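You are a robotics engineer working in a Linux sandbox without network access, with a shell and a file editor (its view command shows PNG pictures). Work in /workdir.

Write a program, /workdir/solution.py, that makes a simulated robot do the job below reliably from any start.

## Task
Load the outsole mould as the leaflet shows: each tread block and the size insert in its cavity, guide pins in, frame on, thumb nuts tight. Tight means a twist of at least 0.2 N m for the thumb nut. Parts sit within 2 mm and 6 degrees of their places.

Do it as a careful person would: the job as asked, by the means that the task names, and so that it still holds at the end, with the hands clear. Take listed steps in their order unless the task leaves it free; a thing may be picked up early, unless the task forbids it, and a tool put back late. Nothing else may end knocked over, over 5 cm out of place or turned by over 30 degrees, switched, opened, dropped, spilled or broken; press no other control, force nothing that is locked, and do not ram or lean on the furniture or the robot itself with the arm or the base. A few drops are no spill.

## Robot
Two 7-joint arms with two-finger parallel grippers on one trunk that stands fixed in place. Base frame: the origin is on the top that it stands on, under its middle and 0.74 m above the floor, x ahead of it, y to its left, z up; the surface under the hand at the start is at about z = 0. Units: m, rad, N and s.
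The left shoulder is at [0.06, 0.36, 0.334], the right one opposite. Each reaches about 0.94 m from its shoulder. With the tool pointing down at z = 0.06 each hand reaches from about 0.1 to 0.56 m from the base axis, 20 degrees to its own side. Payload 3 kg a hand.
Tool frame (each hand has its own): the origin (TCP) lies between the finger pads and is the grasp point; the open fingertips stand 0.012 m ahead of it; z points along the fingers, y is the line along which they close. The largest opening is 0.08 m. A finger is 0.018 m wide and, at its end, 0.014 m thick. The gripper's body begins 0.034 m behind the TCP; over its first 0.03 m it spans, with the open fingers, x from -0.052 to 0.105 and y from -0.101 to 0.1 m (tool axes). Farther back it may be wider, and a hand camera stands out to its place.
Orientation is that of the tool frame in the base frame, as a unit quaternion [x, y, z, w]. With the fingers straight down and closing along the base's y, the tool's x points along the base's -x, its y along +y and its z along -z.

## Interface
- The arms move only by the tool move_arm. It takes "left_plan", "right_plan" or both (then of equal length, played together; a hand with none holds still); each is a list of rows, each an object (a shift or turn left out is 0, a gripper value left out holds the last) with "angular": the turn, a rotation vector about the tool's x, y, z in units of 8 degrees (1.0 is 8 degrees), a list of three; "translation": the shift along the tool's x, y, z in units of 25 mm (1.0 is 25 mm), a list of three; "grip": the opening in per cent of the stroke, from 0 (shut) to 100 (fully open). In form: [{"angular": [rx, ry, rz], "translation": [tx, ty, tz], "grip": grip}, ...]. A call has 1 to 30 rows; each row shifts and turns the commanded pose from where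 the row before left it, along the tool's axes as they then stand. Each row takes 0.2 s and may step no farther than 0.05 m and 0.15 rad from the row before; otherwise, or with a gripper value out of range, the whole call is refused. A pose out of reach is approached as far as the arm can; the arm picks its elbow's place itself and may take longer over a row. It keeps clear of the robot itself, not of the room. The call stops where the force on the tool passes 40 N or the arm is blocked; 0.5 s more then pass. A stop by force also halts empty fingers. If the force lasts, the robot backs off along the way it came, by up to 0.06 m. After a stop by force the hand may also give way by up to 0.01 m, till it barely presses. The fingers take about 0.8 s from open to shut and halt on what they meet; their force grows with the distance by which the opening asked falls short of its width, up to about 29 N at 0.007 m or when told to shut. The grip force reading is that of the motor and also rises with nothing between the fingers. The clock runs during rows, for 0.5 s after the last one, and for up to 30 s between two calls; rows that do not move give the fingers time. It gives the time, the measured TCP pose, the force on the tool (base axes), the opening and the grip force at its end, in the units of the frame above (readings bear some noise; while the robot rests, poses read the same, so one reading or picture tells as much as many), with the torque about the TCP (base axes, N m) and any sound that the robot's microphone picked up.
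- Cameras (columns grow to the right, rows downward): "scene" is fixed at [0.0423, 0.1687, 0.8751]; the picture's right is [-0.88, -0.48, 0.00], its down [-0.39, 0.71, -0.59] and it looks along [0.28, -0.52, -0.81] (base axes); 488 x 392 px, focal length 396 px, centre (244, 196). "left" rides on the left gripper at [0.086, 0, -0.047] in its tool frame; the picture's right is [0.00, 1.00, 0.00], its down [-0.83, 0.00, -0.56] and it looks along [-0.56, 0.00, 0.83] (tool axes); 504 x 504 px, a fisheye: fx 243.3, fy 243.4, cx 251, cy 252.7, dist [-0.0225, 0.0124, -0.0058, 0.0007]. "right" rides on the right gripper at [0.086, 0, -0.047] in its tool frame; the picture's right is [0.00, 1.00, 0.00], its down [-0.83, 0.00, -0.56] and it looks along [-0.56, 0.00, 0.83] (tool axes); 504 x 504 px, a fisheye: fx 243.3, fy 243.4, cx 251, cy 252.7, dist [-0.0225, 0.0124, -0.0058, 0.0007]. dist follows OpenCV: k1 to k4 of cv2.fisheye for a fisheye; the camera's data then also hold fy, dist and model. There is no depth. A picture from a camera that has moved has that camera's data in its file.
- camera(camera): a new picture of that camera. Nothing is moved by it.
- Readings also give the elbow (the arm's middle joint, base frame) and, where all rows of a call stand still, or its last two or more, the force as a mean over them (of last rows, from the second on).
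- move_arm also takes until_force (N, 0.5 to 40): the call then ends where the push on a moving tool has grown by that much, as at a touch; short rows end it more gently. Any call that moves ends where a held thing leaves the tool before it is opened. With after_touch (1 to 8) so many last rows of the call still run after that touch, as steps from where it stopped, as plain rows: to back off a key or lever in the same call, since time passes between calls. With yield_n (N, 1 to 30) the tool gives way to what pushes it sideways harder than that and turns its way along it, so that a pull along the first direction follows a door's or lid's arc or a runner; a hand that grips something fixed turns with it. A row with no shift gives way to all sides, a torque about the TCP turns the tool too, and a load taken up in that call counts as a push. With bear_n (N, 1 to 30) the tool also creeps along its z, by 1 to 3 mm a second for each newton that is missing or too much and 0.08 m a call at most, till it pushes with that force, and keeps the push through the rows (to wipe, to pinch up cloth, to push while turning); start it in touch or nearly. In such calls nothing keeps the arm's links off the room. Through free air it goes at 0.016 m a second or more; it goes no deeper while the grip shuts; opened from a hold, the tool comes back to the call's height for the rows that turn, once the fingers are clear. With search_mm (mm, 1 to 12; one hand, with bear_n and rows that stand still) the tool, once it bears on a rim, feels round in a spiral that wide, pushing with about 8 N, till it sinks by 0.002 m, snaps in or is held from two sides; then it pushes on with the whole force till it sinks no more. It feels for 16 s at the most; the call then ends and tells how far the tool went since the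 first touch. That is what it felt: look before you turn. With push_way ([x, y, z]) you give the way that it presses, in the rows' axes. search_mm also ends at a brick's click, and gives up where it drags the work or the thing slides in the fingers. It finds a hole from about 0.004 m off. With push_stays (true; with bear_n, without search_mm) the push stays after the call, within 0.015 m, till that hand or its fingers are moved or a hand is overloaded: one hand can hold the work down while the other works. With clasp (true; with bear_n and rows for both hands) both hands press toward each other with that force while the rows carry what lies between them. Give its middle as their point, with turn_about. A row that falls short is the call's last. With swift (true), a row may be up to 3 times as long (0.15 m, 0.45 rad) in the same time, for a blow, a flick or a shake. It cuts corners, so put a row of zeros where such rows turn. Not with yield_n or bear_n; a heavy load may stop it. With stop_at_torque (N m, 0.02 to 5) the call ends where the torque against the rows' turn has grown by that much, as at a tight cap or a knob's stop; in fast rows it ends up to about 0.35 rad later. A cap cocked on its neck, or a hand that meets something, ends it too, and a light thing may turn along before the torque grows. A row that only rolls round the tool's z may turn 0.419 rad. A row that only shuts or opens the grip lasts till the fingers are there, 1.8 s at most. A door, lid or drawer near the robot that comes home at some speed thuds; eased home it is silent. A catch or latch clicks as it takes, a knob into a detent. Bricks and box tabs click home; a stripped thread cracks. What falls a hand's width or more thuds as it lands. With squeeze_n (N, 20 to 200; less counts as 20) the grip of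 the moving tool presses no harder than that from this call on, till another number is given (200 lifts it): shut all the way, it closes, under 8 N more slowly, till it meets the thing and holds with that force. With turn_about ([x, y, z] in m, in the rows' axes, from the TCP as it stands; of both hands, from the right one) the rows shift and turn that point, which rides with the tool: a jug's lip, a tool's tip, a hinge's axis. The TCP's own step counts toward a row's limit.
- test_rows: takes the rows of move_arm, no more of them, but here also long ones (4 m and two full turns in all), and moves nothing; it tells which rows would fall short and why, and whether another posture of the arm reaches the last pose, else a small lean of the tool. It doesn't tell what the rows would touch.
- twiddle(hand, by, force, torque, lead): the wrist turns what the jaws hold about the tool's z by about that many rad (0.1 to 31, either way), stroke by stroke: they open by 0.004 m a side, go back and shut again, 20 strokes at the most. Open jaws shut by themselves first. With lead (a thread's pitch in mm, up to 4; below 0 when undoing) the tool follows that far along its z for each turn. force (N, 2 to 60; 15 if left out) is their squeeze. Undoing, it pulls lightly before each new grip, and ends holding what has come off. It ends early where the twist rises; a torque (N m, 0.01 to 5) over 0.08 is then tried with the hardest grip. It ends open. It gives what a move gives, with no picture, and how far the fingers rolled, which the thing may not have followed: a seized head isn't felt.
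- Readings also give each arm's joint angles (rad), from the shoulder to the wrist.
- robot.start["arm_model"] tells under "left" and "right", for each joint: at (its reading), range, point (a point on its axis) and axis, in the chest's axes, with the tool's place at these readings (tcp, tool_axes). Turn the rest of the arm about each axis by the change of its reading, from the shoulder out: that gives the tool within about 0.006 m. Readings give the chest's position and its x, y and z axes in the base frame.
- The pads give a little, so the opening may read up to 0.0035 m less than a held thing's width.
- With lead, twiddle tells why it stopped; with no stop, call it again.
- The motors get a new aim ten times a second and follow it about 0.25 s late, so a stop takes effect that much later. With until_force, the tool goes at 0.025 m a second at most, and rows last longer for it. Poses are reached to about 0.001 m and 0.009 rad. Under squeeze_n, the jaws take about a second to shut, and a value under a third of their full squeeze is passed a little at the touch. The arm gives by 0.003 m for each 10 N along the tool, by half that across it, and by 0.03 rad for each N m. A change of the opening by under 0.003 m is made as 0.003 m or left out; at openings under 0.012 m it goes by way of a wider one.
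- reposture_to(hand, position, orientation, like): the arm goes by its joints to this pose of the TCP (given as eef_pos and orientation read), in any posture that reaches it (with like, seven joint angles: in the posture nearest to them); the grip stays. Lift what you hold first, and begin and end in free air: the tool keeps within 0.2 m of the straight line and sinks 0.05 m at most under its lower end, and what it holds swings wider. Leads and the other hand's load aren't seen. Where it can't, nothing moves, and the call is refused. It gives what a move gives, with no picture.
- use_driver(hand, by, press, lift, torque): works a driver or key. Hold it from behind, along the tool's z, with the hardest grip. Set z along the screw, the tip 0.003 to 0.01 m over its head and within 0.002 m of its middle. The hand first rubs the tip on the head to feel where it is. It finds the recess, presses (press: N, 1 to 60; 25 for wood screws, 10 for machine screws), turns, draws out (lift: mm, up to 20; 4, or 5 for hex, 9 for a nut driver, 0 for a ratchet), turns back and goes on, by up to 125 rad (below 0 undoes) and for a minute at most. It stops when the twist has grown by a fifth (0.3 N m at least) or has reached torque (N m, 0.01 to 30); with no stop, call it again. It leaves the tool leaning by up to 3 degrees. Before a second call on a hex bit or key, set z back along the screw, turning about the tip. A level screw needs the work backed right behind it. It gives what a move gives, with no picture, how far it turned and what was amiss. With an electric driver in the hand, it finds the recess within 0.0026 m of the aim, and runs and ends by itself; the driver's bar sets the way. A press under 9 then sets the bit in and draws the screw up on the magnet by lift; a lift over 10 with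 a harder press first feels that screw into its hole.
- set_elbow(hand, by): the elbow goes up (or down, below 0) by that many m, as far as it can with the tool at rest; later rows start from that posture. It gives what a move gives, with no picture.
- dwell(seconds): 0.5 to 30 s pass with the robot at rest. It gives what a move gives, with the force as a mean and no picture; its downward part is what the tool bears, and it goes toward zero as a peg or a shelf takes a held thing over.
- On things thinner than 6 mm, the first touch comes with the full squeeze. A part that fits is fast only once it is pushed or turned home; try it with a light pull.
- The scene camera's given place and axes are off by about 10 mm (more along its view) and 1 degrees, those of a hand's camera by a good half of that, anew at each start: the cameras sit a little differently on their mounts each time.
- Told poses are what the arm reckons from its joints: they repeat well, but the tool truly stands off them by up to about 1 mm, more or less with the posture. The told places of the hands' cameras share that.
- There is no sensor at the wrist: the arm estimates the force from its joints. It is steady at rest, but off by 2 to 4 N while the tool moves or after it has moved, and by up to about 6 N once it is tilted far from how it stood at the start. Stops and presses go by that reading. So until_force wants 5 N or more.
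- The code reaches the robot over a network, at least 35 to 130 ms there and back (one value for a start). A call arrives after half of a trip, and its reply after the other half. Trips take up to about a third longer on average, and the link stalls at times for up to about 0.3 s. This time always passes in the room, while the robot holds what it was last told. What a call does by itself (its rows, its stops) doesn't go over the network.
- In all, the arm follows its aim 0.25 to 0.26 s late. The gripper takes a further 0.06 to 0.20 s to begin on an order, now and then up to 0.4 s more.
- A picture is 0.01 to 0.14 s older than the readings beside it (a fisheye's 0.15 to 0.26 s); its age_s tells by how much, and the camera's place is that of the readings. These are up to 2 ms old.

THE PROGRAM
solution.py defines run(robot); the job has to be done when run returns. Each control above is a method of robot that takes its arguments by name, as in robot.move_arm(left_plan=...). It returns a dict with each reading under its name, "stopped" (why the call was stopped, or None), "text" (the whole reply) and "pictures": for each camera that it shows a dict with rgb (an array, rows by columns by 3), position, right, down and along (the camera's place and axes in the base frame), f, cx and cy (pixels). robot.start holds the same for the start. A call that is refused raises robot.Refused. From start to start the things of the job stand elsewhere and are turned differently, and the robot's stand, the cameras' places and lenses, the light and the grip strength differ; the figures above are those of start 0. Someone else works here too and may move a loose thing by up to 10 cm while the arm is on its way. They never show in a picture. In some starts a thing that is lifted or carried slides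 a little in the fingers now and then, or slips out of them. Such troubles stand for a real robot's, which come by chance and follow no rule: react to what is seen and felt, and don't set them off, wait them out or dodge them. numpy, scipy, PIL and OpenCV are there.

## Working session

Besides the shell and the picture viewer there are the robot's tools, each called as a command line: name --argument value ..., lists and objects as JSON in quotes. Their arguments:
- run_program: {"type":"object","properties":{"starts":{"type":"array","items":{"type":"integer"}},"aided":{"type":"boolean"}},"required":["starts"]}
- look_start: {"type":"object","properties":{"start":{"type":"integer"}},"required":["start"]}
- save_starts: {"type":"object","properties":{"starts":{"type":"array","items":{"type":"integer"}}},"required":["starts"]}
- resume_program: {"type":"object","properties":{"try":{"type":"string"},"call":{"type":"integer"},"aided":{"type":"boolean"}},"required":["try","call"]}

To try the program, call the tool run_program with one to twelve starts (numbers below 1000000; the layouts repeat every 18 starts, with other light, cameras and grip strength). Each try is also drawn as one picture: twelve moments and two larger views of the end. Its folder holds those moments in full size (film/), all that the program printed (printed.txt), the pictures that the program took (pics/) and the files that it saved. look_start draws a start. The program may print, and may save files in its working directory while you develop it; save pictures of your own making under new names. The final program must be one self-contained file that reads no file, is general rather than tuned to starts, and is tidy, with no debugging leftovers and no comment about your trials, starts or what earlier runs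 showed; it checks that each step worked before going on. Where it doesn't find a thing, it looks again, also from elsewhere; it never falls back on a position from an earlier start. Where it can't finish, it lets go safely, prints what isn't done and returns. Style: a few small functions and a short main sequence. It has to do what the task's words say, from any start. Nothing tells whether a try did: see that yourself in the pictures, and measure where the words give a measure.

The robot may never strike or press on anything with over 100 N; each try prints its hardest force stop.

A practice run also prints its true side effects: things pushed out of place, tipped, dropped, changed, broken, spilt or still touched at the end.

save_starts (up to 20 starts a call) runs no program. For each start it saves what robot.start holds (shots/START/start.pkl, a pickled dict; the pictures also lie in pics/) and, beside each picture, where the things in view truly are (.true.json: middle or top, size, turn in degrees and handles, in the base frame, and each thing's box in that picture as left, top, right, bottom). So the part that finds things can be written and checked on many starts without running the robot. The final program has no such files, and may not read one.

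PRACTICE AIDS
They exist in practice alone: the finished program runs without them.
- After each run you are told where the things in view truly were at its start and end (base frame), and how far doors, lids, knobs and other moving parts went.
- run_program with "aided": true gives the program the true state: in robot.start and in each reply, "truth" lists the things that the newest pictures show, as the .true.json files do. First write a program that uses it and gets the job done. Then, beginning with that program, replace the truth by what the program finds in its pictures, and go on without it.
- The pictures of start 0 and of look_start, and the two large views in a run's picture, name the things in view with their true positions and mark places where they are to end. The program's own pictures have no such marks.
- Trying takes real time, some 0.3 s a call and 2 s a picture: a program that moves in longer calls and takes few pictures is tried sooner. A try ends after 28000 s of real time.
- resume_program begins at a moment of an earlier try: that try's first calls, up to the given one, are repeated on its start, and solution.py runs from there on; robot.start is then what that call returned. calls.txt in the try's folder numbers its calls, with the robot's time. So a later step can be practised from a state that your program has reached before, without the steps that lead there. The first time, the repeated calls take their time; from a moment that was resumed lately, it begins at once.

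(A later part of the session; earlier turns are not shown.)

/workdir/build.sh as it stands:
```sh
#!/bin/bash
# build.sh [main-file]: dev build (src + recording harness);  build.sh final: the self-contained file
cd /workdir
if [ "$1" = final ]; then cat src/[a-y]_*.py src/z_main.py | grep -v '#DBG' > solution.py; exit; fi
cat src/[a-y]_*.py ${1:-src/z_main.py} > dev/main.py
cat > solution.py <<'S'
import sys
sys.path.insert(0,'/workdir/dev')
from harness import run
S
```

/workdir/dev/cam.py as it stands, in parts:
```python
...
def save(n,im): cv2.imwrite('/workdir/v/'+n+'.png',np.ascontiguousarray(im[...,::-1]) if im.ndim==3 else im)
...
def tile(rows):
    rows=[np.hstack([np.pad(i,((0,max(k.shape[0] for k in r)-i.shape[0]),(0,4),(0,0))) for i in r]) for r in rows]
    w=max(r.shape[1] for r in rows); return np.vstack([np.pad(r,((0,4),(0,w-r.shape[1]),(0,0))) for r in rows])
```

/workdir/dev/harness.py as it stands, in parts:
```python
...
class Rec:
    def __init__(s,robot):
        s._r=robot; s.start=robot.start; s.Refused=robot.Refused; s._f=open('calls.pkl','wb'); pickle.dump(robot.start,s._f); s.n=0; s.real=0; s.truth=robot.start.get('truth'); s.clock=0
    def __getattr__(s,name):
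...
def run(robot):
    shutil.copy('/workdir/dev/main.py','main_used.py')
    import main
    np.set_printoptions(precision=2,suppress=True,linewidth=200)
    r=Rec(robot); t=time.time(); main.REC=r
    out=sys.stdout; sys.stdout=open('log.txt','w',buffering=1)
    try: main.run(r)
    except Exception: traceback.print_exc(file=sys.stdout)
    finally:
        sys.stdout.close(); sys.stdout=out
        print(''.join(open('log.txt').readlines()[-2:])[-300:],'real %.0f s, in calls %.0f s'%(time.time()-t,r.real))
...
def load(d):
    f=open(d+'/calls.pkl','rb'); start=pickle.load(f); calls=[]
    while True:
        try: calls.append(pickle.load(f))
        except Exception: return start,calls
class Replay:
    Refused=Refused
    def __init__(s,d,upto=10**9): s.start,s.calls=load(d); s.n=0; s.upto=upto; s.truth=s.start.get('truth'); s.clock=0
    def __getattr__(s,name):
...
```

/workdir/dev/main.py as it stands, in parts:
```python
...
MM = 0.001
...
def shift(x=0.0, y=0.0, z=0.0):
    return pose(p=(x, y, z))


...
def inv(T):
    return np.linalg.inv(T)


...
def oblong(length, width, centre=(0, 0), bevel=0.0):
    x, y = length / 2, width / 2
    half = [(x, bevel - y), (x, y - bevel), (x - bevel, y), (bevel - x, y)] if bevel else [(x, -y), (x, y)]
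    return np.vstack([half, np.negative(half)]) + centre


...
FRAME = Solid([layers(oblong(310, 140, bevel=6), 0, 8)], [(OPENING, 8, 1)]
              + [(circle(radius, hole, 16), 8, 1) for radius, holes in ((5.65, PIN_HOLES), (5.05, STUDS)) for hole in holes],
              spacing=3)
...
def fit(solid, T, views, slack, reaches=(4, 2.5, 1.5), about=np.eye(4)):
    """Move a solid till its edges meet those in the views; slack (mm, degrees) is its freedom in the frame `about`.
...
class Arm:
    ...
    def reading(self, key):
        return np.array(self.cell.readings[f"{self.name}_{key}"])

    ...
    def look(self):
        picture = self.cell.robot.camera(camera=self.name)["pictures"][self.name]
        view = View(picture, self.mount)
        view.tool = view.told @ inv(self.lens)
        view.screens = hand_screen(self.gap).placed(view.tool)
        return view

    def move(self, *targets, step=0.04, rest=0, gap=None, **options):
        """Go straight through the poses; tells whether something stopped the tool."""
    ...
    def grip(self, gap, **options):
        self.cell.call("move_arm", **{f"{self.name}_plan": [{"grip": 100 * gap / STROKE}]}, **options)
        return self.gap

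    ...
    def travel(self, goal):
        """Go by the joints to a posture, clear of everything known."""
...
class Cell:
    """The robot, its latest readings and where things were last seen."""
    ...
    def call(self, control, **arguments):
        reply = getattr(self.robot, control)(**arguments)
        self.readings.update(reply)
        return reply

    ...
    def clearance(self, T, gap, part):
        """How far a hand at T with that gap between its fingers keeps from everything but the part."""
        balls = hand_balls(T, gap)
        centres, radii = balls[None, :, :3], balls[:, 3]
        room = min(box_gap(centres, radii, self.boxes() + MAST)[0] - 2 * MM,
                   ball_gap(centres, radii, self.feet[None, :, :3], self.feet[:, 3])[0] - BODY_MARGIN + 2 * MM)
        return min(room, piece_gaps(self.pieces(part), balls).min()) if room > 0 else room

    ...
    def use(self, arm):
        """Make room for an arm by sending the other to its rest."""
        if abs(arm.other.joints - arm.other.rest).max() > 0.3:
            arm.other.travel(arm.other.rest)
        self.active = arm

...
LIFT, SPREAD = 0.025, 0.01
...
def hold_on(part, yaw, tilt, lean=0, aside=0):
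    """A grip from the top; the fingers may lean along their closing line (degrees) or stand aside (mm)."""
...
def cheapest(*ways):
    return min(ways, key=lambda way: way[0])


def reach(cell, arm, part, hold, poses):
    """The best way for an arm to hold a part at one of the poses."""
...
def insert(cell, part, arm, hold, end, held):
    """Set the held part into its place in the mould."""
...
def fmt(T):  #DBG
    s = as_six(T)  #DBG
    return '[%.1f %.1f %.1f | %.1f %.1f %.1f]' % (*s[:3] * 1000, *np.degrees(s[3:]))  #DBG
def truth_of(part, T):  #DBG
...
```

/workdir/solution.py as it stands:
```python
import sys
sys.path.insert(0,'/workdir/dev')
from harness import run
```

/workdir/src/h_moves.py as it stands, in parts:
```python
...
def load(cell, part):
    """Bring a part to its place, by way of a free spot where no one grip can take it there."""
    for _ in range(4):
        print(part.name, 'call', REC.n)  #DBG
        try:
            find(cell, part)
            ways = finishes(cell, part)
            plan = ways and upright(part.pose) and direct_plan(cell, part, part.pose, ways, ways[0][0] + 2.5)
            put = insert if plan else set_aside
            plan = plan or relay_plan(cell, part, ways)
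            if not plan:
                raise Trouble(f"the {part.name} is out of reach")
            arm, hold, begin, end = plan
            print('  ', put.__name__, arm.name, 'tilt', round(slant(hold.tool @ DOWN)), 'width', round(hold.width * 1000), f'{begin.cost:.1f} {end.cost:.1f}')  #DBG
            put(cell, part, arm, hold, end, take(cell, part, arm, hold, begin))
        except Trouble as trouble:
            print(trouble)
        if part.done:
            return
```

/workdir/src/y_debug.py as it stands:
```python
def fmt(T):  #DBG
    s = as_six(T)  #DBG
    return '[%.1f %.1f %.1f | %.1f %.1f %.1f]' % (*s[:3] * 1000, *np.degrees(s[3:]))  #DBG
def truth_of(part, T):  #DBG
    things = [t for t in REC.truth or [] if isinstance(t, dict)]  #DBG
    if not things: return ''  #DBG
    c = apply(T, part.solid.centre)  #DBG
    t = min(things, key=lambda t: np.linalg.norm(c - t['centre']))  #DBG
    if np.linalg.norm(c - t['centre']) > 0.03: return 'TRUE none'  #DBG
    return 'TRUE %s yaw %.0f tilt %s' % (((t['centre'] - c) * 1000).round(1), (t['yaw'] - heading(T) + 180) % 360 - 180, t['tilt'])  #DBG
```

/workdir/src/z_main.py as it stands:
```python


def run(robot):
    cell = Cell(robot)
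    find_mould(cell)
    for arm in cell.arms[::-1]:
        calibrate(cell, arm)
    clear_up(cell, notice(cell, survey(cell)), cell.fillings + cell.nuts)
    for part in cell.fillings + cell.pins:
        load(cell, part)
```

```bash
cd /workdir && cut -c1-150 runs/013_start7/log.txt | grep -v -e noticed -e 'mould 0' | tail -n +12
```

```text
mould [245.37 -49.47] -89.8447097479638
frame 0.93 [ -0.15 167.26  12.21   0.63   1.7  -19.85] leaflet [ -0.35 353.23   0.     0.     0.     0.27]
   examined far thumb nut 0.82 slant 4 [-203.5  143.7   10.9] 3
   examined near thumb nut 0.79 slant 2 [172.7 110.5   9.3] 3
size insert call 47
   set_aside right tilt 30 width 30 0.7 0.8
   confirm size insert 0.81 [0.4 -2.1 0.1 | 0.0 -0.0 -0.2] TRUE [-0.1 -1.3 -0.1] yaw 0 tilt 0
   grip 21.5 of 30.0 [-0.1 -0.2 0.2 | -0.1 0.0 -0.2] [2.2 0.  2.4]
the size insert is not between the fingers
size insert call 57
   examined size insert 0.74 slant 37 [ -10.8 -144.4   12.9] 3
   set_aside right tilt 7 width 27 1.0 1.3
   confirm size insert 0.75 [0.0 0.1 -0.1 | 0.3 0.9 -0.1] TRUE [ 0.2 -1.  -8.2] yaw -0 tilt 0
   grip 21.5 of 27.0 [0.2 -0.4 -0.0 | 0.2 -0.1 -0.1] [ 2.9 -0.1  1.6]
the size insert is not between the fingers
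size insert call 76
   set_aside right tilt 30 width 22 0.9 0.5
   confirm size insert 0.69 [-1.4 -1.3 -0.0 | -0.0 0.0 -1.5] TRUE [-0.8 -0.9  0. ] yaw 1 tilt 0
   grip 21.5 of 22.0 [-0.2 -0.2 0.5 | 0.1 -0.2 -0.2] [2.1 0.3 1.3]
size insert call 93
   insert left tilt 0 width 34 0.9 0.6
   confirm size insert 0.90 [0.1 0.5 0.0 | -0.0 -0.0 0.2] TRUE [ 0.1  0.1 -0. ] yaw -0 tilt 0
   grip 33.5 of 34.0 [-0.2 -0.4 -0.2 | 0.1 -0.0 0.2] [-1.3 -1.2 -0.2]
   in hand 0.78 [0.7 0.2 -0.5 | -0.1 -1.1 0.1] gap 33.5
   down False [0.6 0.5 -0.0 | -0.0 -0.3 0.1] [ 1.3 -0.3  5.1] TRUE [-0.5 -0.4  0. ] yaw -0 tilt 0
   seated 0.87 [-0.2 -0.3 -0.6 | -0.3 1.0 0.0] TRUE [-0.5 -0.2  0.1] yaw -0 tilt 0
far heel block call 109
   insert left tilt 0 width 10 0.5 0.5
   confirm far heel block 0.81 [1.4 -0.8 -0.2 | -0.0 0.0 0.4] TRUE [-0.8  0.2  0.2] yaw -0 tilt 0
   grip 9.5 of 10.0 [-0.2 -0.2 0.4 | 0.1 -0.1 0.1] [-1.5 -0.5 -0.2]
   in hand 0.34 [0.2 0.4 0.1 | -0.2 -0.4 0.2] gap 9.2
   down True [0.2 -0.5 3.2 | 0.1 -0.0 -0.2] [ 0.4 -0.2  0.4] TRUE [-0.7 -0.  -0.2] yaw -0 tilt 2
   seated 0.75 [0.1 -0.3 0.3 | -0.4 -1.2 0.1] TRUE [-0.9 -0.   0.1] yaw -0 tilt 0
far breast block call 122
   set_aside right tilt 22 width 16 0.8 0.6
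   confirm far breast block 0.84 [0.1 2.6 -0.3 | 0.0 0.0 -0.9] TRUE [-1.6 -0.5  0.2] yaw 0 tilt 0
   grip 14.7 of 16.0 [-0.2 0.2 -0.6 | 0.0 0.0 -0.0] [0.8 0.5 1.8]
far breast block call 135
   insert right tilt 0 width 10 0.7 0.5
   confirm far breast block 0.84 [-1.1 -1.2 -0.5 | -0.0 0.1 -0.1] TRUE [-0.8 -1.2  0.5] yaw 0 tilt 0
   grip 9.5 of 10.0 [-0.4 -0.0 -0.5 | 0.2 0.0 -0.0] [1.6 1.  2.4]
   in hand 0.65 [-1.0 -0.1 -0.6 | -0.2 -2.5 0.2] gap 9.5
   down True [0.0 -0.2 -0.3 | 0.2 -0.0 0.3] [ 1.7 -0.1  1.9] TRUE [-1.  -1.   0.2] yaw 0 tilt 1
   seated 0.87 [-0.0 0.5 -0.3 | 1.2 0.0 0.0] TRUE [-0.4 -1.1  0.5] yaw 0 tilt 0
near heel block call 148
   insert right tilt 0 width 10 0.6 0.9
   confirm near heel block 0.82 [0.9 -0.6 -0.2 | -0.0 -0.0 -1.1] TRUE [-0.6  0.   0.2] yaw 0 tilt 0
   grip 9.5 of 10.0 [0.2 0.1 0.1 | -0.1 0.2 0.1] [ 0.6 -0.9  1.8]
   in hand 0.68 [-1.1 -0.0 0.0 | 0.2 -1.6 -0.3] gap 9.5
   down True [0.3 0.6 3.1 | 0.2 0.1 0.1] [ 1.  -0.4  3. ] TRUE [0.3 0.5 3.7] yaw 0 tilt 0
   seated 0.82 [0.2 0.3 -0.5 | 0.6 -0.6 -0.1] TRUE [ 0.1 -0.5 -0.7] yaw 0 tilt 0
near breast block call 161
   insert left tilt 22 width 10 0.5 0.6
   confirm near breast block 0.74 [2.1 1.8 -0.3 | -0.0 -0.1 -0.4] TRUE [-0.8 -0.7  0.3] yaw 0 tilt 0
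   grip 9.2 of 10.0 [-0.3 -0.0 0.0 | -0.0 -0.1 0.2] [-0.7 -1.2  0.9]
   in hand 0.51 [-1.2 -0.3 0.2 | 0.3 -2.1 -0.5] gap 9.2
   down False [1.1 0.4 -0.5 | 0.1 0.0 -0.2] [ 0.2 -3.2  4. ] TRUE [ 0.3 -1.1 -0.1] yaw -0 tilt 1
   seated 0.82 [0.2 0.1 0.0 | 0.5 -0.7 -0.3] TRUE [ 0.3 -0.4 -0.3] yaw -0 tilt 0
far waist block call 177
   insert right tilt 22 width 16 0.6 0.4
   confirm far waist block 0.81 [-0.8 2.4 -0.4 | 0.1 -0.0 0.1] TRUE [-0.7  0.4  0.4] yaw -0 tilt 0
   grip 15.0 of 16.0 [-0.3 -0.2 -0.1 | 0.0 -0.1 0.1] [ 1.6 -0.6  1.2]
   in hand 0.45 [-0.7 -0.4 0.4 | 0.4 1.7 0.3] gap 14.7
   down True [0.2 -0.1 -0.9 | -0.2 0.0 -0.2] [1.6 0.6 1.7] TRUE [-1.   0.1 -0.3] yaw -1 tilt 1
   seated 0.80 [0.5 0.1 -0.5 | 0.4 -0.6 -0.2] TRUE [-1.6 -0.2  0.2] yaw 0 tilt 0
far ball block call 194
   insert right tilt 0 width 10 0.3 0.6
   confirm far ball block 0.84 [1.5 1.9 -0.5 | 0.0 -0.0 -0.9] TRUE [0.2 0.3 0.4] yaw -0 tilt 0
   grip 9.5 of 10.0 [0.1 -0.2 0.1 | -0.2 -0.1 -0.2] [1.4 0.6 1.2]
   in hand 0.70 [-0.4 -0.9 0.1 | 0.3 -2.1 0.1] gap 9.5
   down True [-0.1 0.2 -0.3 | -0.0 -0.1 -0.1] [ 1.6 -0.6  2.3] TRUE [-0.2 -0.1  0.1] yaw 0 tilt 0
   seated 0.85 [0.2 -0.0 -0.5 | -0.6 -0.7 0.0] TRUE [-0.3 -0.2 -0.2] yaw 0 tilt 0
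near waist block call 207
   insert right tilt 0 width 16 0.3 0.7
   confirm near waist block 0.88 [-0.8 1.4 -0.3 | 0.1 -0.0 -1.0] TRUE [-0.4  0.4  0.3] yaw -0 tilt 0
   grip 15.0 of 16.0 [-0.2 0.3 -0.0 | -0.1 -0.0 0.1] [1.  0.  0.2]
   in hand 0.72 [-1.0 -0.2 0.0 | 0.3 -1.9 -0.2] gap 15.0
   down True [0.1 -0.3 -0.6 | -0.1 0.3 -0.0] [0.3 0.1 0.5] TRUE [-1.  -0.4 -0.3] yaw 0 tilt 0
   seated 0.83 [-0.2 0.2 -0.6 | 0.9 -0.1 -0.1] TRUE [-0.9  0.   0.2] yaw 0 tilt 0
near ball block call 221
   insert left tilt 0 width 10 0.9 0.4
   confirm near ball block 0.79 [1.3 2.2 -0.2 | -0.0 -0.1 0.0] TRUE [-0.  -0.6  0.2] yaw -0 tilt 0
   grip 9.5 of 10.0 [0.1 0.1 -0.0 | 0.1 0.1 -0.0] [-1.2 -1.9 -0.2]
   in hand 0.41 [-0.2 -0.0 -0.2 | 0.2 -1.6 -0.3] gap 9.5
   down True [0.5 0.3 -0.5 | 0.0 0.1 -0.3] [ 0.  -0.3  1.4] TRUE [-0.7 -0.6 -0.5] yaw -0 tilt 0
   seated 0.72 [0.1 0.0 -0.5 | 0.7 -0.6 -0.3] TRUE [-0.7 -0.6 -0.3] yaw -0 tilt 0
far front block call 237
   set_aside left tilt 12 width 15 0.9 1.5
   confirm far front block 0.84 [-1.8 -1.9 -0.3 | 0.1 0.1 -1.5] TRUE [-1.2 -0.3  0.3] yaw -1 tilt 0
   grip 13.5 of 14.7 [-0.4 -0.0 0.4 | 0.0 -0.1 -0.2] [-1.  -0.5  0.3]
far front block call 251
   insert left tilt 0 width 10 1.1 0.3
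   confirm far front block 0.83 [0.0 0.5 -0.2 | -0.0 0.0 -0.2] TRUE [-0.8 -0.1  0.2] yaw -1 tilt 0
   grip 9.5 of 10.0 [0.2 0.2 -0.0 | -0.1 -0.2 -0.2] [-0.2 -1.3 -0.6]
   in hand 0.57 [-0.3 0.0 -0.3 | -0.2 -1.5 0.2] gap 9.5
   down True [0.0 0.1 -0.6 | -0.1 0.1 -0.0] [-0.8 -0.5  0.8] TRUE [ 0.7 -0.4 -0.2] yaw -0 tilt 0
   seated 0.73 [0.3 0.6 -0.1 | 1.6 -1.4 0.1] TRUE [-0.5 -0.7 -0. ] yaw -0 tilt 0
near front block call 266
   insert left tilt 0 width 10 0.5 0.8
   confirm near front block 0.84 [1.8 0.6 -0.2 | -0.0 0.1 -0.2] TRUE [-1.2 -1.   0.2] yaw -0 tilt 0
   grip 9.5 of 10.0 [0.3 0.1 0.2 | -0.0 -0.3 -0.2] [-0.9 -0.1  0.7]
   in hand 0.67 [-0.0 -0.5 -0.0 | 0.3 -1.5 -0.0] gap 9.5
   down False [0.2 -0.1 -0.2 | 0.1 0.2 -0.0] [-1.1  0.5  5.7] TRUE [-1.5  0.4 -0.1] yaw -0 tilt 0
   seated 0.81 [-0.3 -0.2 -1.0 | 0.0 1.2 -0.0] TRUE [-1.2  0.7 -0.3] yaw -0 tilt 0
toe block call 280
   insert right tilt 15 width 10 0.4 0.9
   confirm toe block 0.84 [0.6 -0.6 -0.1 | 0.1 -0.0 -1.1] TRUE [-0.9 -1.4  0.1] yaw 0 tilt 0
   grip 9.2 of 10.0 [0.5 0.2 -0.1 | -0.1 0.0 -0.2] [ 2.7 -0.8  0.4]
   in hand 0.27 [-0.0 0.0 -0.2 | -0.1 0.5 -0.0] gap 9.2
   down True [0.1 -0.2 -0.2 | -0.1 0.2 -0.2] [ 1.4 -0.6  2.8] TRUE [-0.2 -0.2 -0.1] yaw 0 tilt 0
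   seated 0.59 [0.1 0.1 0.1 | -0.3 -0.8 0.1] TRUE [ 0.2 -0.3 -0.1] yaw 0 tilt 0
heel guide pin call 297
   insert right tilt 0 width 10 0.4 0.3
   confirm heel guide pin 0.72 [0.1 -0.0 -0.0 | 0.0 -0.0 0.0] TRUE [ 0.4 -1.3  0.5] yaw -0 tilt 0
   grip 9.2 of 10.0 [-0.3 -0.1 0.2 | -0.2 -0.1 -0.2] [ 1.6 -0.4  0.6]
   in hand 0.39 [0.2 0.1 0.0 | -0.1 0.3 0.0] gap 0.0
   down False [0.1 -0.4 -3.1 | -0.2 -0.0 0.1] [ 1.5 -0.3  2.1] TRUE none
   seated 0.14 [-0.1 -0.2 0.1 | -0.7 0.2 0.0] TRUE none
toe guide pin call 310
   insert left tilt 12 width 10 0.5 0.3
   confirm toe guide pin 0.70 [1.4 -1.2 0.1 | 0.0 0.0 0.0] TRUE [0.1 0.3 0.4] yaw 180 tilt 0
   grip 9.0 of 10.0 [-0.3 0.6 -0.1 | 0.1 0.2 -0.3] [-0.6 -1.1  0.6]
   in hand 0.74 [0.0 0.4 0.1 | -0.3 0.1 0.0] gap 9.0
   down False [0.3 0.4 -1.8 | -0.1 0.0 -0.2] [-0.5  0.4  3.3] TRUE [-0.3 -0.2 -1.3] yaw 180 tilt 0
   seated 0.76 [0.6 0.1 -1.5 | 0.4 -1.6 0.0] TRUE [-0.5 -0.1 -1.7] yaw 180 tilt 0
```

View /workdir/runs/013_start7/film.png

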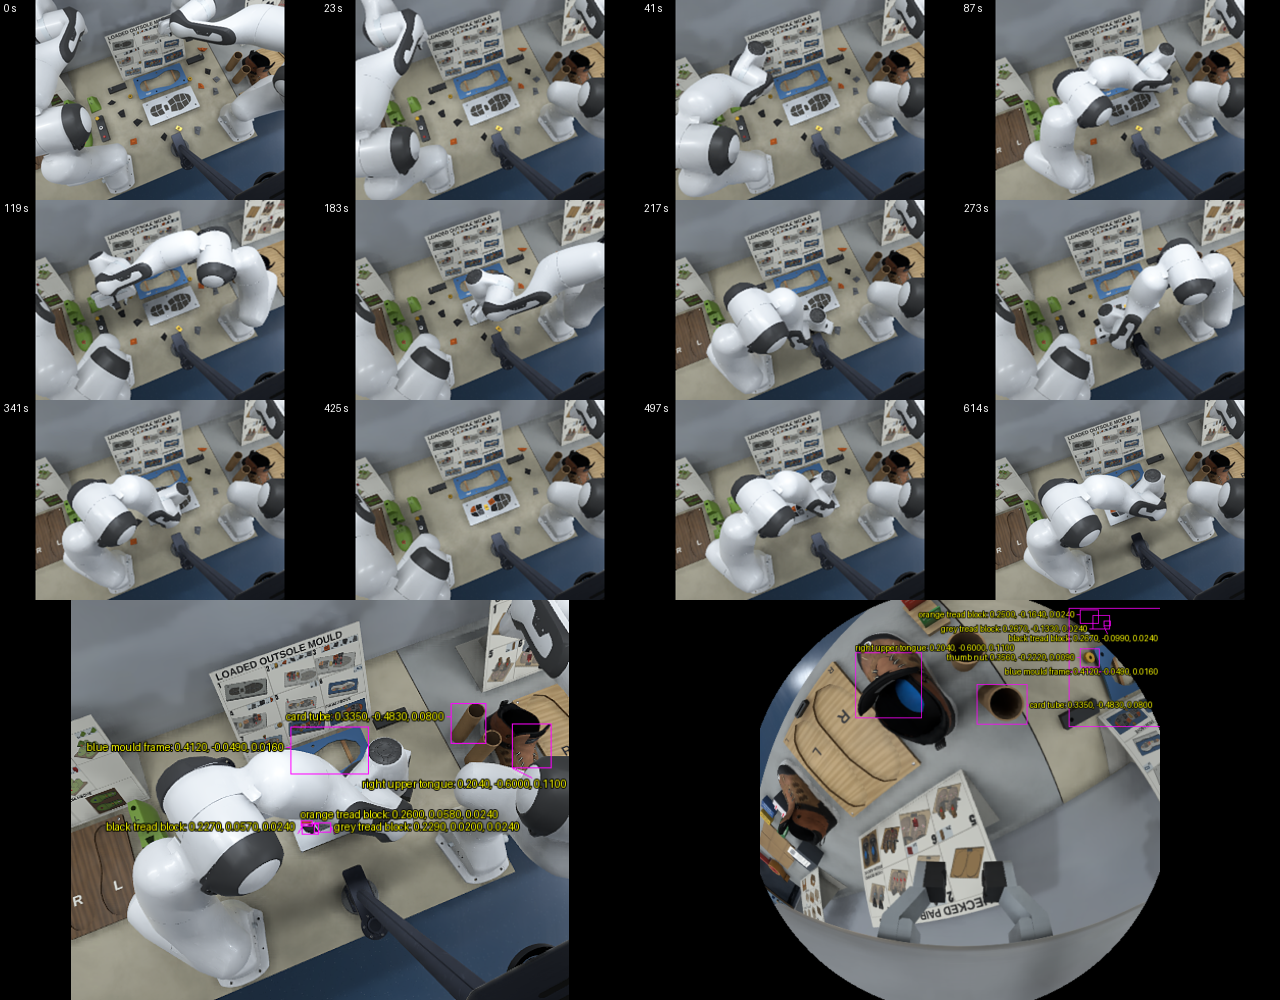

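```bash
cd /workdir && sed -n 295,312p runs/013_start7/calls.txt | cut -c1-200; cat > dev/calls.py <<'E'
import sys; sys.path.insert(0,'/workdir/dev')
import harness,numpy as np
np.set_printoptions(precision=1,suppress=True,linewidth=200)
d=sys.argv[1]; a,b=int(sys.argv[2]),int(sys.argv[3]); st,calls=harness.load('/workdir/runs/'+d)
for i,(n,k,o) in enumerate(calls,1):
    if a<=i<=b:
        if isinstance(o,str): print(i,n,'REFUSED',o[:150]); continue
        h=k.get('hand') or k.get('camera') or ('left' if 'left_plan' in k else 'right')
        if h=='scene': h='left'
        extra=[l for l in o['text'].splitlines() if not l.startswith(('left_','right_','clock','chest','truth'))]
        print(i,n,h,{a:b for a,b in k.items() if a not in('left_plan','right_plan','hand','camera','position','orientation','like')},'t%.1f'%o['clock'],np.array(o[h+'_eef_pos'])*1000,'gap %.1f'%(o[h+'_finger_gap']*1000),'F',np.array(o[h+'_force']),'T',np.round(o[h+'_ft_torque'],2).tolist(),' '.join(extra)[:int(sys.argv[4]) if len(sys.argv)>4 else 120])
E
python dev/calls.py 013_start7 297 311
```

```text
295 548.9 s move_arm
296 550.5 s move_arm
297 550.5 s camera
298 561.7 s reposture_to
299 561.8 s camera
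300 563.3 s move_arm
301 565.2 s move_arm
302 566.2 s move_arm
303 567.4 s move_arm
304 570.9 s reposture_to
305 571.0 s camera
306 572.5 s move_arm
307 576.1 s move_arm
308 577.1 s move_arm
309 578.6 s move_arm
310 578.7 s camera
311 588.1 s reposture_to
312 589.9 s reposture_toTraceback (most recent call last):
  File "/workdir/dev/calls.py", line 11, in <module>
    print(i,n,h,{a:b for a,b in k.items() if a not in('left_plan','right_plan','hand','camera','position','orientation','like')},'t%.1f'%o['clock'],np.array(o[h+'_eef_pos'])*1000,'gap %.1f'%(o[h+'_finger_gap']*1000),'F',np.array(o[h+'_force']),'T',np.round(o[h+'_ft_torque'],2).tolist(),' '.join(extra)[:int(sys.argv[4]) if len(sys.argv)>4 else 120])
                                                                                                                                         ~^^^^^^^^^
KeyError: 'clock'
```

```bash
cd /workdir && cat > dev/calls.py <<'E'
import sys; sys.path.insert(0,'/workdir/dev')
import harness,numpy as np
np.set_printoptions(precision=1,suppress=True,linewidth=200)
d=sys.argv[1]; a,b=int(sys.argv[2]),int(sys.argv[3]); st,calls=harness.load('/workdir/runs/'+d)
for i,(n,k,o) in enumerate(calls,1):
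    if a<=i<=b:
        if isinstance(o,str): print(i,n,'REFUSED',o[:150]); continue
        if n=='camera': print(i,'camera',k['camera']); continue
        h=k.get('hand') or ('left' if 'left_plan' in k else 'right')
        extra=[l for l in o['text'].splitlines() if not l.startswith(('left_','right_','clock','chest','truth'))]
        print(i,n[:6],h[0],{a:b for a,b in k.items() if a not in('left_plan','right_plan','hand','camera','position','orientation','like')} or '','t%.1f'%o['clock'],np.array(o[h+'_eef_pos'])*1000,'gap %.1f'%(o[h+'_finger_gap']*1000),'F',np.array(o[h+'_force']),'T',np.round(o[h+'_ft_torque'],2).tolist(),' '.join(extra)[:int(sys.argv[4]) if len(sys.argv)>4 else 120])
E
python dev/calls.py 013_start7 297 311 300; python - <<'E'
import sys; sys.path.insert(0,'/workdir/dev')
import harness
st,calls=harness.load('/workdir/runs/013_start7')
print(calls[303][2].keys()); print(calls[304][2].keys())
for i in range(296,len(calls)):
    o=calls[i][2]
    print(i+1,[(t['centre'],t['tilt']) for t in o.get('truth',[]) if isinstance(t,dict) and 'pin' in t['name']],end=' ') if calls[i][0]=='camera' else 0
E
```

```text
297 camera right
298 repost r  t561.7 [467.3 243.1 115.1] gap 20.3 F [ 0.9 -0.3  1.1] T [-0.07, 0.02, -0.09] 
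299 camera right
300 move_a r  t563.3 [467.5 243.5  65.2] gap 20.3 F [1.4 0.6 1.7] T [-0.29, 0.19, -0.02] right joints allow a turn about the tool's z of: [2.967, -3.491]
301 move_a r {'until_force': 7} t565.2 [467.6 243.6  39.9] gap 20.3 F [ 1.6 -0.7  0.4] T [-0.18, 0.26, 0.1] right joints allow a turn about the tool's z of: [2.967, -3.491]
302 move_a r  t566.2 [467.7 243.6  39.8] gap 9.2 F [ 1.6 -0.4  0.6] T [-0.19, 0.26, 0.09] right joints allow a turn about the tool's z of: [2.967, -3.491]
303 move_a r  t567.4 [466.9 243.3 114.5] gap 0.0 F [ 2.2 -0.1  0. ] T [-0.13, 0.41, -0.03] right joints allow a turn about the tool's z of: [2.967, -3.316] stopped in row 3 (right hand): the held thing left the tool; the commanded pose is now the measured one
304 repost r  t570.9 [295.8  81.  115.7] gap 0.0 F [2.1 0.  0.9] T [-0.12, 0.38, -0.06] 
305 camera right
306 move_a r  t572.5 [296.3  80.9  59.1] gap 0.0 F [2.8 0.  1.6] T [-0.12, 0.45, 0.1] right joints allow a turn about the tool's z of: [5.411, -1.745]
307 move_a r {'until_force': 8} t576.1 [296.4  81.   37.8] gap 0.0 F [ 1.5 -0.3  2.1] T [0.0, 0.29, 0.08] right joints allow a turn about the tool's z of: [5.411, -1.745]
308 move_a r  t577.1 [296.4  81.   37.7] gap 20.0 F [ 1.5 -0.4  2. ] T [0.01, 0.28, 0.08] right joints allow a turn about the tool's z of: [5.411, -1.745]
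309 move_a r  t578.6 [296.2  80.3 115.6] gap 20.0 F [2.1 0.  0.3] T [-0.27, 0.29, -0.12] right joints allow a turn about the tool's z of: [5.236, -1.745]
310 camera right
311 repost r  t588.1 [ 477.  -403.8  372.8] gap 20.0 F [2.  0.1 0. ] T [-0.19, 0.27, 0.02] 
dict_keys(['stopped', 'text', 'clock', 'left_eef_pos', 'left_orientation', 'left_force', 'left_ft_torque', 'left_finger_gap', 'left_grasp_force', 'left_joint angles', 'left_elbow', 'right_eef_pos', 'right_orientation', 'right_force', 'right_ft_torque', 'right_finger_gap', 'right_grasp_force', 'right_joint angles', 'right_elbow', 'chest position', 'chest axes', 'truth', 'pictures'])
dict_keys(['stopped', 'text', 'taken', 'truth', 'pictures'])
297 [([0.468, -0.342, 0.027], 0)] 299 [([0.468, 0.242, 0.027], 0), ([0.468, -0.342, 0.027], 0)] 305 [([0.468, -0.342, 0.027], 0)] 310 [([0.468, -0.342, 0.027], 0)] 316 [([0.468, -0.342, 0.027], 0)] 322 [([0.202, -0.176, 0.101], 0)] 327 [([0.195, -0.185, 0.026], 0)] 
```

```bash
cd /workdir && cat > dev/pic.py <<'E'
import sys; sys.path.insert(0,'/workdir/dev')
import harness,numpy as np,cv2,os
from cam import *
d=sys.argv[1]; st,calls=harness.load('/workdir/runs/'+d); ims=[]
for a in sys.argv[2:]:
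    a=a.split(':'); im=list(calls[int(a[0])-1][2]['pictures'].values())[0]['rgb']
    if len(a)>1:
        x,y,s=map(int,a[1].split(',')); im=cv2.resize(im[max(y-s//2,0):y+s//2,max(x-s//2,0):x+s//2],(504,504),interpolation=cv2.INTER_CUBIC)
    ims.append((255*(im/255.)**0.8).astype(np.uint8))
if os.path.exists('/workdir/v/a.png'): os.remove('/workdir/v/a.png')
save('a',tile([ims[i:i+3] for i in range(0,len(ims),3)]))
E
python dev/pic.py 013_start7 299 310 327
```

```text
(no output)
```

View /workdir/v/a.png

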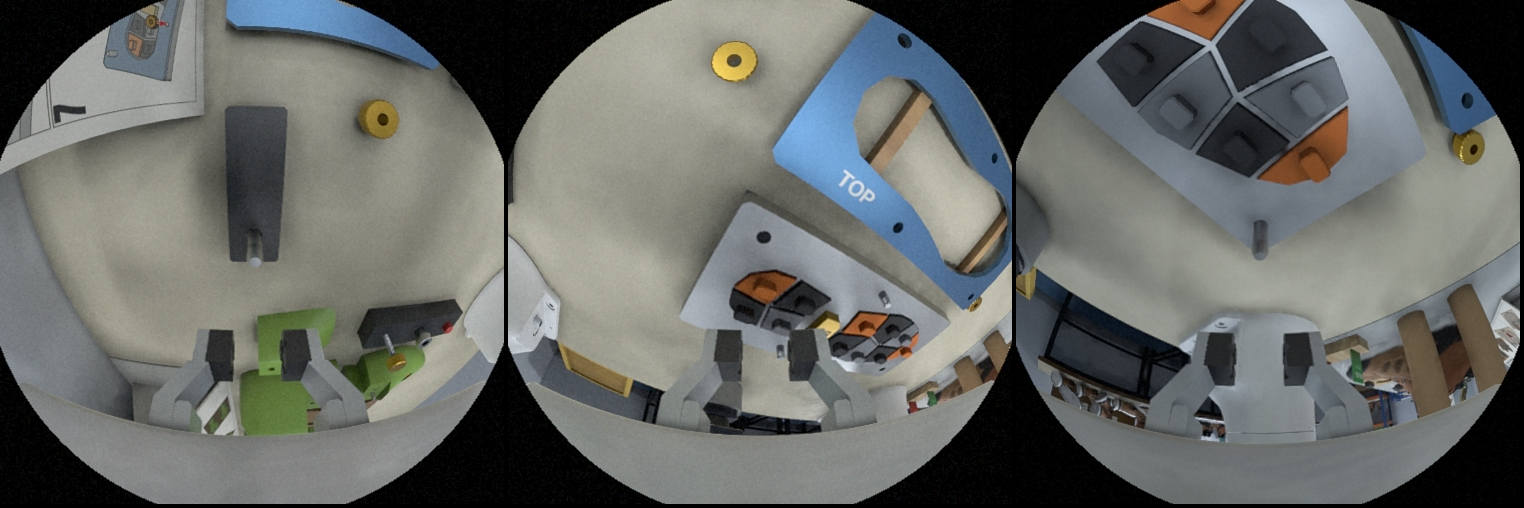

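```bash
cd /workdir && python - <<'E'
import re
h=open('dev/harness.py').read()
h=h.replace("""def run(robot):
    shutil.copy""","""def state_of(cell):
    return dict(mould=cell.mould,leaflet=cell.leaflet,active=cell.active.name,parts={p.name:{k:v for k,v in vars(p).items() if k in('pose','done','last')} for p in cell.parts},
                arms={a.name:dict(mount=a.mount,aim=a.aim) for a in cell.arms})
def restore(cell,s):
    cell.mould,cell.leaflet=s['mould'],s['leaflet']
    for p in cell.parts: vars(p).update(s['parts'][p.name])
    for a in cell.arms:
        vars(a).update(s['arms'][a.name])
        if a.name==s['active']: cell.active=a
def checkpoint(rec,cell):
    rec.states[rec.n]=state_of(cell); pickle.dump(rec.states,open(rec.dir+'/states.pkl','wb'))
def resumed(robot,r,main):
    d,n=open('/workdir/dev/resume.txt').read().split()[:2]; n=int(n); d='/workdir/runs/'+d
    st,calls=load(d); now=dict(robot.start); r.start=st; r._f.seek(0); r._f.truncate(); pickle.dump(st,r._f)
    for c in calls[:n]: pickle.dump(c,r._f)
    r.n=n; cell=main.Cell(r)
    for c in calls[:n]:
        if c[0]!='camera' and isinstance(c[2],dict): cell.readings.update(c[2])
    cell.readings.update(now); old=pickle.load(open(d+'/states.pkl','rb')); r.states={k:v for k,v in old.items() if k<=n}; restore(cell,old[n]); main.carry_on(cell)
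def run(robot):
    shutil.copy""")
h=h.replace("    try: main.run(r)\n","    try: main.run(r) if robot.start.get('clock',1)==0 else resumed(robot,r,main)\n")
h=h.replace("s.n=0; s.real=0;","s.n=0; s.real=0; s.states={}; s.dir='.';")
h=h.replace("s.n=0; s.upto=upto;","s.n=0; s.states={}; s.dir=d; s.upto=upto;")
open('dev/harness.py','w').write(h)
d=open('src/y_debug.py').read()
d+="""def mark(cell, text):  #DBG
    import harness  #DBG
    print(text, 'call', REC.n, 't', round(REC.clock))  #DBG
    harness.checkpoint(REC, cell)  #DBG
"""
open('src/y_debug.py','w').write(d)
m=open('src/h_moves.py').read().replace("print(part.name, 'call', REC.n)","mark(cell, part.name)")
open('src/h_moves.py','w').write(m)
open('src/z_main.py','a').write("    mark(cell, 'end')  #DBG\n")
open('dev/replay.py','w').write('''import sys; sys.path.insert(0,'/workdir/dev')
import harness,main,numpy as np
np.set_printoptions(precision=2,suppress=True,linewidth=200)
r=harness.Replay('/workdir/runs/'+sys.argv[1],int(sys.argv[2]) if len(sys.argv)>2 else 10**9); main.REC=r
try: main.run(r)
except harness.Done: pass
''')
E
./build.sh; export OMP_NUM_THREADS=1; (python dev/replay.py 013_start3 | grep call | tr '\n' ';' ) & (python dev/replay.py 013_start7 | grep call | tail -3); wait
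```

```text
size insert call 50 t 98;far heel block call 63 t 120;far heel block call 63 t 120;far heel block call 63 t 120;far heel block call 63 t 120;far breast block call 63 t 120;near heel block call 76 t 162;near breast block call 89 t 189;far waist block call 106 t 217;far ball block call 120 t 241;near waist block call 133 t 259;near ball block call 147 t 279;far front block call 164 t 307;far front block call 178 t 342;near front block call 191 t 368;toe block call 205 t 391;toe block call 217 t 416;heel guide pin call 232 t 438;toe guide pin call 246 t 467;end call 259 t 493;heel guide pin call 297 t 550
toe guide pin call 310 t 579
end call 327 t 614
```

```bash
cd /workdir && cat > dev/m_frame.py <<'E'

def carry_on(cell):
    part = cell.frame
    part.handle = oblong(100, 32.2, (-23, -53.9)) * MM
    part.floor = 1 * MM
    hold = hold_on(part, 0, 0)
    best = []
    for yaw in (0, 180):
        hold = hold_on(part, yaw, 0)
        for arm in cell.arms:
            a, b = reach(cell, arm, part, hold, [part.pose]), reach(cell, arm, part, hold, [cell.mould @ shift(z=0.015) @ part.place])
            print(yaw, arm.name, a.cost, b.cost, cell.clearance(cell.mould @ part.place @ hold.tool, hold.width + 0.006, part))
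            best.append((a.cost + b.cost, arm, hold, a, b))
    _, arm, hold, begin, end = cheapest(*best)
    cell.use(arm); arm.travel(begin.posture); arm.grip(hold.width + 0.008)
    view = arm.look()
    at, share = fit(FRAME, part.pose, [view], (3, 3, 0.5, 0.3, 0.3, 1))
    print('frame', share, fmt(inv(part.pose) @ at))
    T = at @ hold.tool
    arm.move(shift(z=LIFT) @ T); arm.move(T, step=0.004, until_force=7)
    print('gap', arm.grip(0), arm.reading('grasp_force'))
    cell.call('dwell', seconds=1); print('F', arm.reading('force'), arm.reading('ft_torque'))
    held = inv(arm.tool) @ at
    arm.move(shift(z=0.045) @ T, step=0.015)
    cell.call('dwell', seconds=1); print('F', arm.reading('force'), arm.reading('ft_torque'), arm.gap, fmt(inv(arm.aim) @ arm.tool))
    view = arm.look()
    T2, share = fit(FRAME, view.tool @ held, [view], (2, 2, 2, 5, 5, 3), (8, 5, 3, 2, 1.5), about=inv(held))
    print('in hand', share, fmt(inv(view.tool) @ T2 @ inv(held)), truth_of(part, T2))
    held = inv(view.tool) @ T2
    goal = cell.mould @ part.place
    arm.move(shift(z=0.04) @ goal @ inv(held), step=0.02, rest=2)
    view = arm.look()
    T2, share = fit(FRAME, view.tool @ held, [view], (2, 2, 2, 5, 5, 3), (8, 5, 3, 2, 1.5), about=inv(held))
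    print('in hand', share, fmt(inv(view.tool) @ T2 @ inv(held)), truth_of(part, T2), fmt(inv(goal) @ T2))
    held = inv(view.tool) @ T2
    T = goal @ inv(held)
    arm.move(shift(z=0.033) @ T)
    stopped = arm.move(shift(z=-2 * MM) @ T, step=0.0015, until_force=8)
    print('down', stopped, fmt(inv(goal) @ arm.tool @ held), arm.reading('force'))
    arm.look()
    print(truth_of(part, goal))
    arm.grip(hold.width + 0.006)
    arm.move(shift(z=0.09) @ T, rest=2)
    view = arm.look()
    T2, share = fit(FRAME, goal, [view], (1, 1, 3, 3, 3, 1))
    print('seated', share, fmt(inv(goal) @ T2), truth_of(part, goal))
    part.pose, part.done = goal, True
    mark(cell, 'frame done')
E
./build.sh dev/m_frame.py; echo "013_start3 259" > dev/resume.txt
```

```text
(no output)
```

resume_program --try "013_start3" --call 259 --aided true

```text
start 3: the program ran to its end; ended at 518 s after 18 calls; force stops 0; side effects: none; picture: runs/014_start3/film.png
truly, at the start (base frame, m): orange tread block middle [0.223, -0.336, 0.01], turned 74.0 degrees; black tread block middle [0.382, -0.385, 0.01], turned -30.0 degrees; grey tread block middle [0.038, -0.126, 0.01], turned 64.0 degrees; grey tread block middle [0.583, -0.388, 0.01], turned -84.0 degrees; black tread block middle [0.129, -0.128, 0.01], turned -106.0 degrees; black tread block middle [0.383, 0.187, 0.01], turned -22.0 degrees; orange tread block middle [0.531, 0.289, 0.01], turned -13.0 degrees; grey tread block middle [0.134, -0.239, 0.01], turned 31.0 degrees; black tread block middle [0.118, 0.063, 0.01], turned -108.0 degrees; black tread block middle [0.294, 0.158, 0.01], turned 159.0 degrees; orange tread block middle [0.622, -0.305, 0.01], turned -176.0 degrees; brass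 size insert middle [0.211, 0.184, 0.008], turned 13.0 degrees; blue mould frame middle [0.413, -0.048, 0.016], turned -91.0 degrees; guide pin middle [0.468, 0.242, 0.027], turned 90.0 degrees; guide pin middle [0.468, -0.342, 0.027], turned 90.0 degrees; thumb nut middle [0.157, 0.205, 0.009], turned 169.0 degrees
truly, at the end (base frame, m): orange tread block middle [0.251, -0.164, 0.024], turned -90.0 degrees; black tread block middle [0.225, -0.134, 0.024], turned -90.0 degrees; grey tread block middle [0.267, -0.132, 0.024], turned -90.0 degrees; grey tread block middle [0.223, -0.098, 0.024], turned -90.0 degrees; black tread block middle [0.268, -0.099, 0.024], turned -90.0 degrees; black tread block middle [0.224, -0.059, 0.024], turned -90.0 degrees; orange tread block middle [0.264, -0.061, 0.024], turned -90.0 degrees; grey tread block middle [0.229, 0.02, 0.024], turned -90.0 degrees; black tread block middle [0.26, 0.019, 0.024], turned -90.0 degrees; black tread block middle [0.227, 0.057, 0.024], turned -90.0 degrees; orange tread block middle [0.622, -0.305, 0.01], turned -176.0 degrees; brass size insert middle [0.242, -0.02, 0.022], turned -89.0 degrees; blue mould frame middle [0.365, -0.036, 0.034], turned -88.0 degrees; guide pin middle [0.296, 0.08, 0.026], turned 28.0 degrees; guide pin middle [0.195, -0.185, 0.026], turned 50.0 degrees; thumb nut middle [0.413, -0.268, 0.009], turned -33.0 degrees
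seated 0.33824936440044906 [0.3 0.7 -0.3 | -0.6 0.3 -0.1] TRUE [ 19.3 -11.5  -0. ] yaw 0 tilt 0
frame done call 277 t 518
 real 36 s, in calls 35 s
```

```bash
cd /workdir && cat runs/014_start3/log.txt; python dev/calls.py 014_start3 260 277 200 | sed 's/[a-z]* joints allow[^]]*]//'; python dev/pic.py 014_start3 262 269 271 274 277
```

```text
0 left 0.2862746207035508 0.4675188573904937 0.0007999999999999986
0 right 0.5446050812831287 0.5836617824602274 0.0007999999999999986
180 left 0.4744549555055561 0.5969692296359516 0.0007999999999999986
180 right 0.3050732365612261 0.5478428291385347 0.0007999999999999986
frame 0.8996907650882321 [-0.0 -1.3 -0.2 | 0.0 -0.1 -0.0]
gap 0.032 21.6
F [ 0.4 -1.6  1.6] [0.   0.31 0.07]
F [-2.1  0.9 -2.5] [-0.37 -0.1   0.19] 0.032 [0.0 -0.6 0.6 | 0.1 0.0 -0.1]
in hand 0.2895858860108764 [-0.0 -0.4 0.3 | -0.2 0.6 0.2] TRUE [  2.2   4.6 -10.6] yaw 2 tilt 17
in hand 0.3154900859673454 [0.7 -0.1 0.2 | -0.5 0.3 0.3] TRUE none [-1.8 78.6 38.5 | 0.6 0.6 -0.7]
down True [0.6 -0.4 -0.4 | 0.2 -0.2 0.2] [ 0.4 -0.6  1.2]
TRUE [ 19.3 -11.5  -0. ] yaw 0 tilt 0
seated 0.33824936440044906 [0.3 0.7 -0.3 | -0.6 0.3 -0.1] TRUE [ 19.3 -11.5  -0. ] yaw 0 tilt 0
frame done call 277 t 518
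260 repost l  t496.4 [359.7 -24.7 100.6] gap 20.3 F [ 0.7 -0.7  0.5] T [-0.1, 0.08, 0.33] 
261 move_a l  t497.5 [359.6 -24.6 100.2] gap 40.2 F [ 0.3 -0.2  0.1] T [-0.15, 0.09, 0.39] 
262 camera left
263 move_a l  t498.6 [358.6 -24.9  50.4] gap 40.2 F [-0.1 -2.4  2. ] T [0.06, 0.0, 0.18] 
264 move_a l {'until_force': 7} t500.6 [358.7 -25.3  24.4] gap 40.2 F [ 0.9 -2.3  1.2] T [0.05, 0.13, 0.16] 
265 move_a l  t501.6 [358.6 -25.2  24.5] gap 32.0 F [ 0.9 -1.7  0.7] T [0.0, -0.05, 0.21] 
266 dwell r {'seconds': 1} t503.2 [ 354.4 -566.5  359.9] gap 19.5 F [0.4 1.1 0.4] T [-0.17, 0.12, -0.09] 
267 move_a l  t504.7 [358.  -24.9  69.6] gap 32.0 F [-1.7  0.4 -2.9] T [-0.34, -0.14, 0.2] 
268 dwell r {'seconds': 1} t506.4 [ 354.5 -566.5  359.9] gap 19.5 F [0.5 1.1 0.6] T [-0.15, 0.15, -0.1] 
269 camera left
270 move_a l  t508.2 [270.2 -25.4  71.3] gap 0.0 F [-0.5 -0.8  1.7] T [-0.12, 0.07, 0.02]  stopped in row 5 (left hand): the held thing left the tool; the commanded pose is now the measured one
271 camera left
272 move_a l  t509.4 [191.6 -27.   66.3] gap 0.0 F [-0.9 -1.8  1.2] T [0.08, -0.18, 0.23] 
273 move_a l {'until_force': 8} t514.9 [191.  -28.1  32.3] gap 0.0 F [ 0.4 -0.6  1.2] T [-0.04, -0.1, 0.02]  stopped in row 24 (left hand): the force on the tool changed by as much as was asked; the commanded pose now lies on the row's line, as 
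274 camera left
275 move_a l  t516.3 [191.2 -28.1  32.4] gap 37.8 F [ 1.6 -0.5  1.5] T [-0.02, 0.14, 0.06] 
276 move_a l  t517.9 [191.9 -27.5 122.3] gap 37.8 F [-0.7 -1.4  0.7] T [-0.26, -0.14, -0.02] 
277 camera left
```

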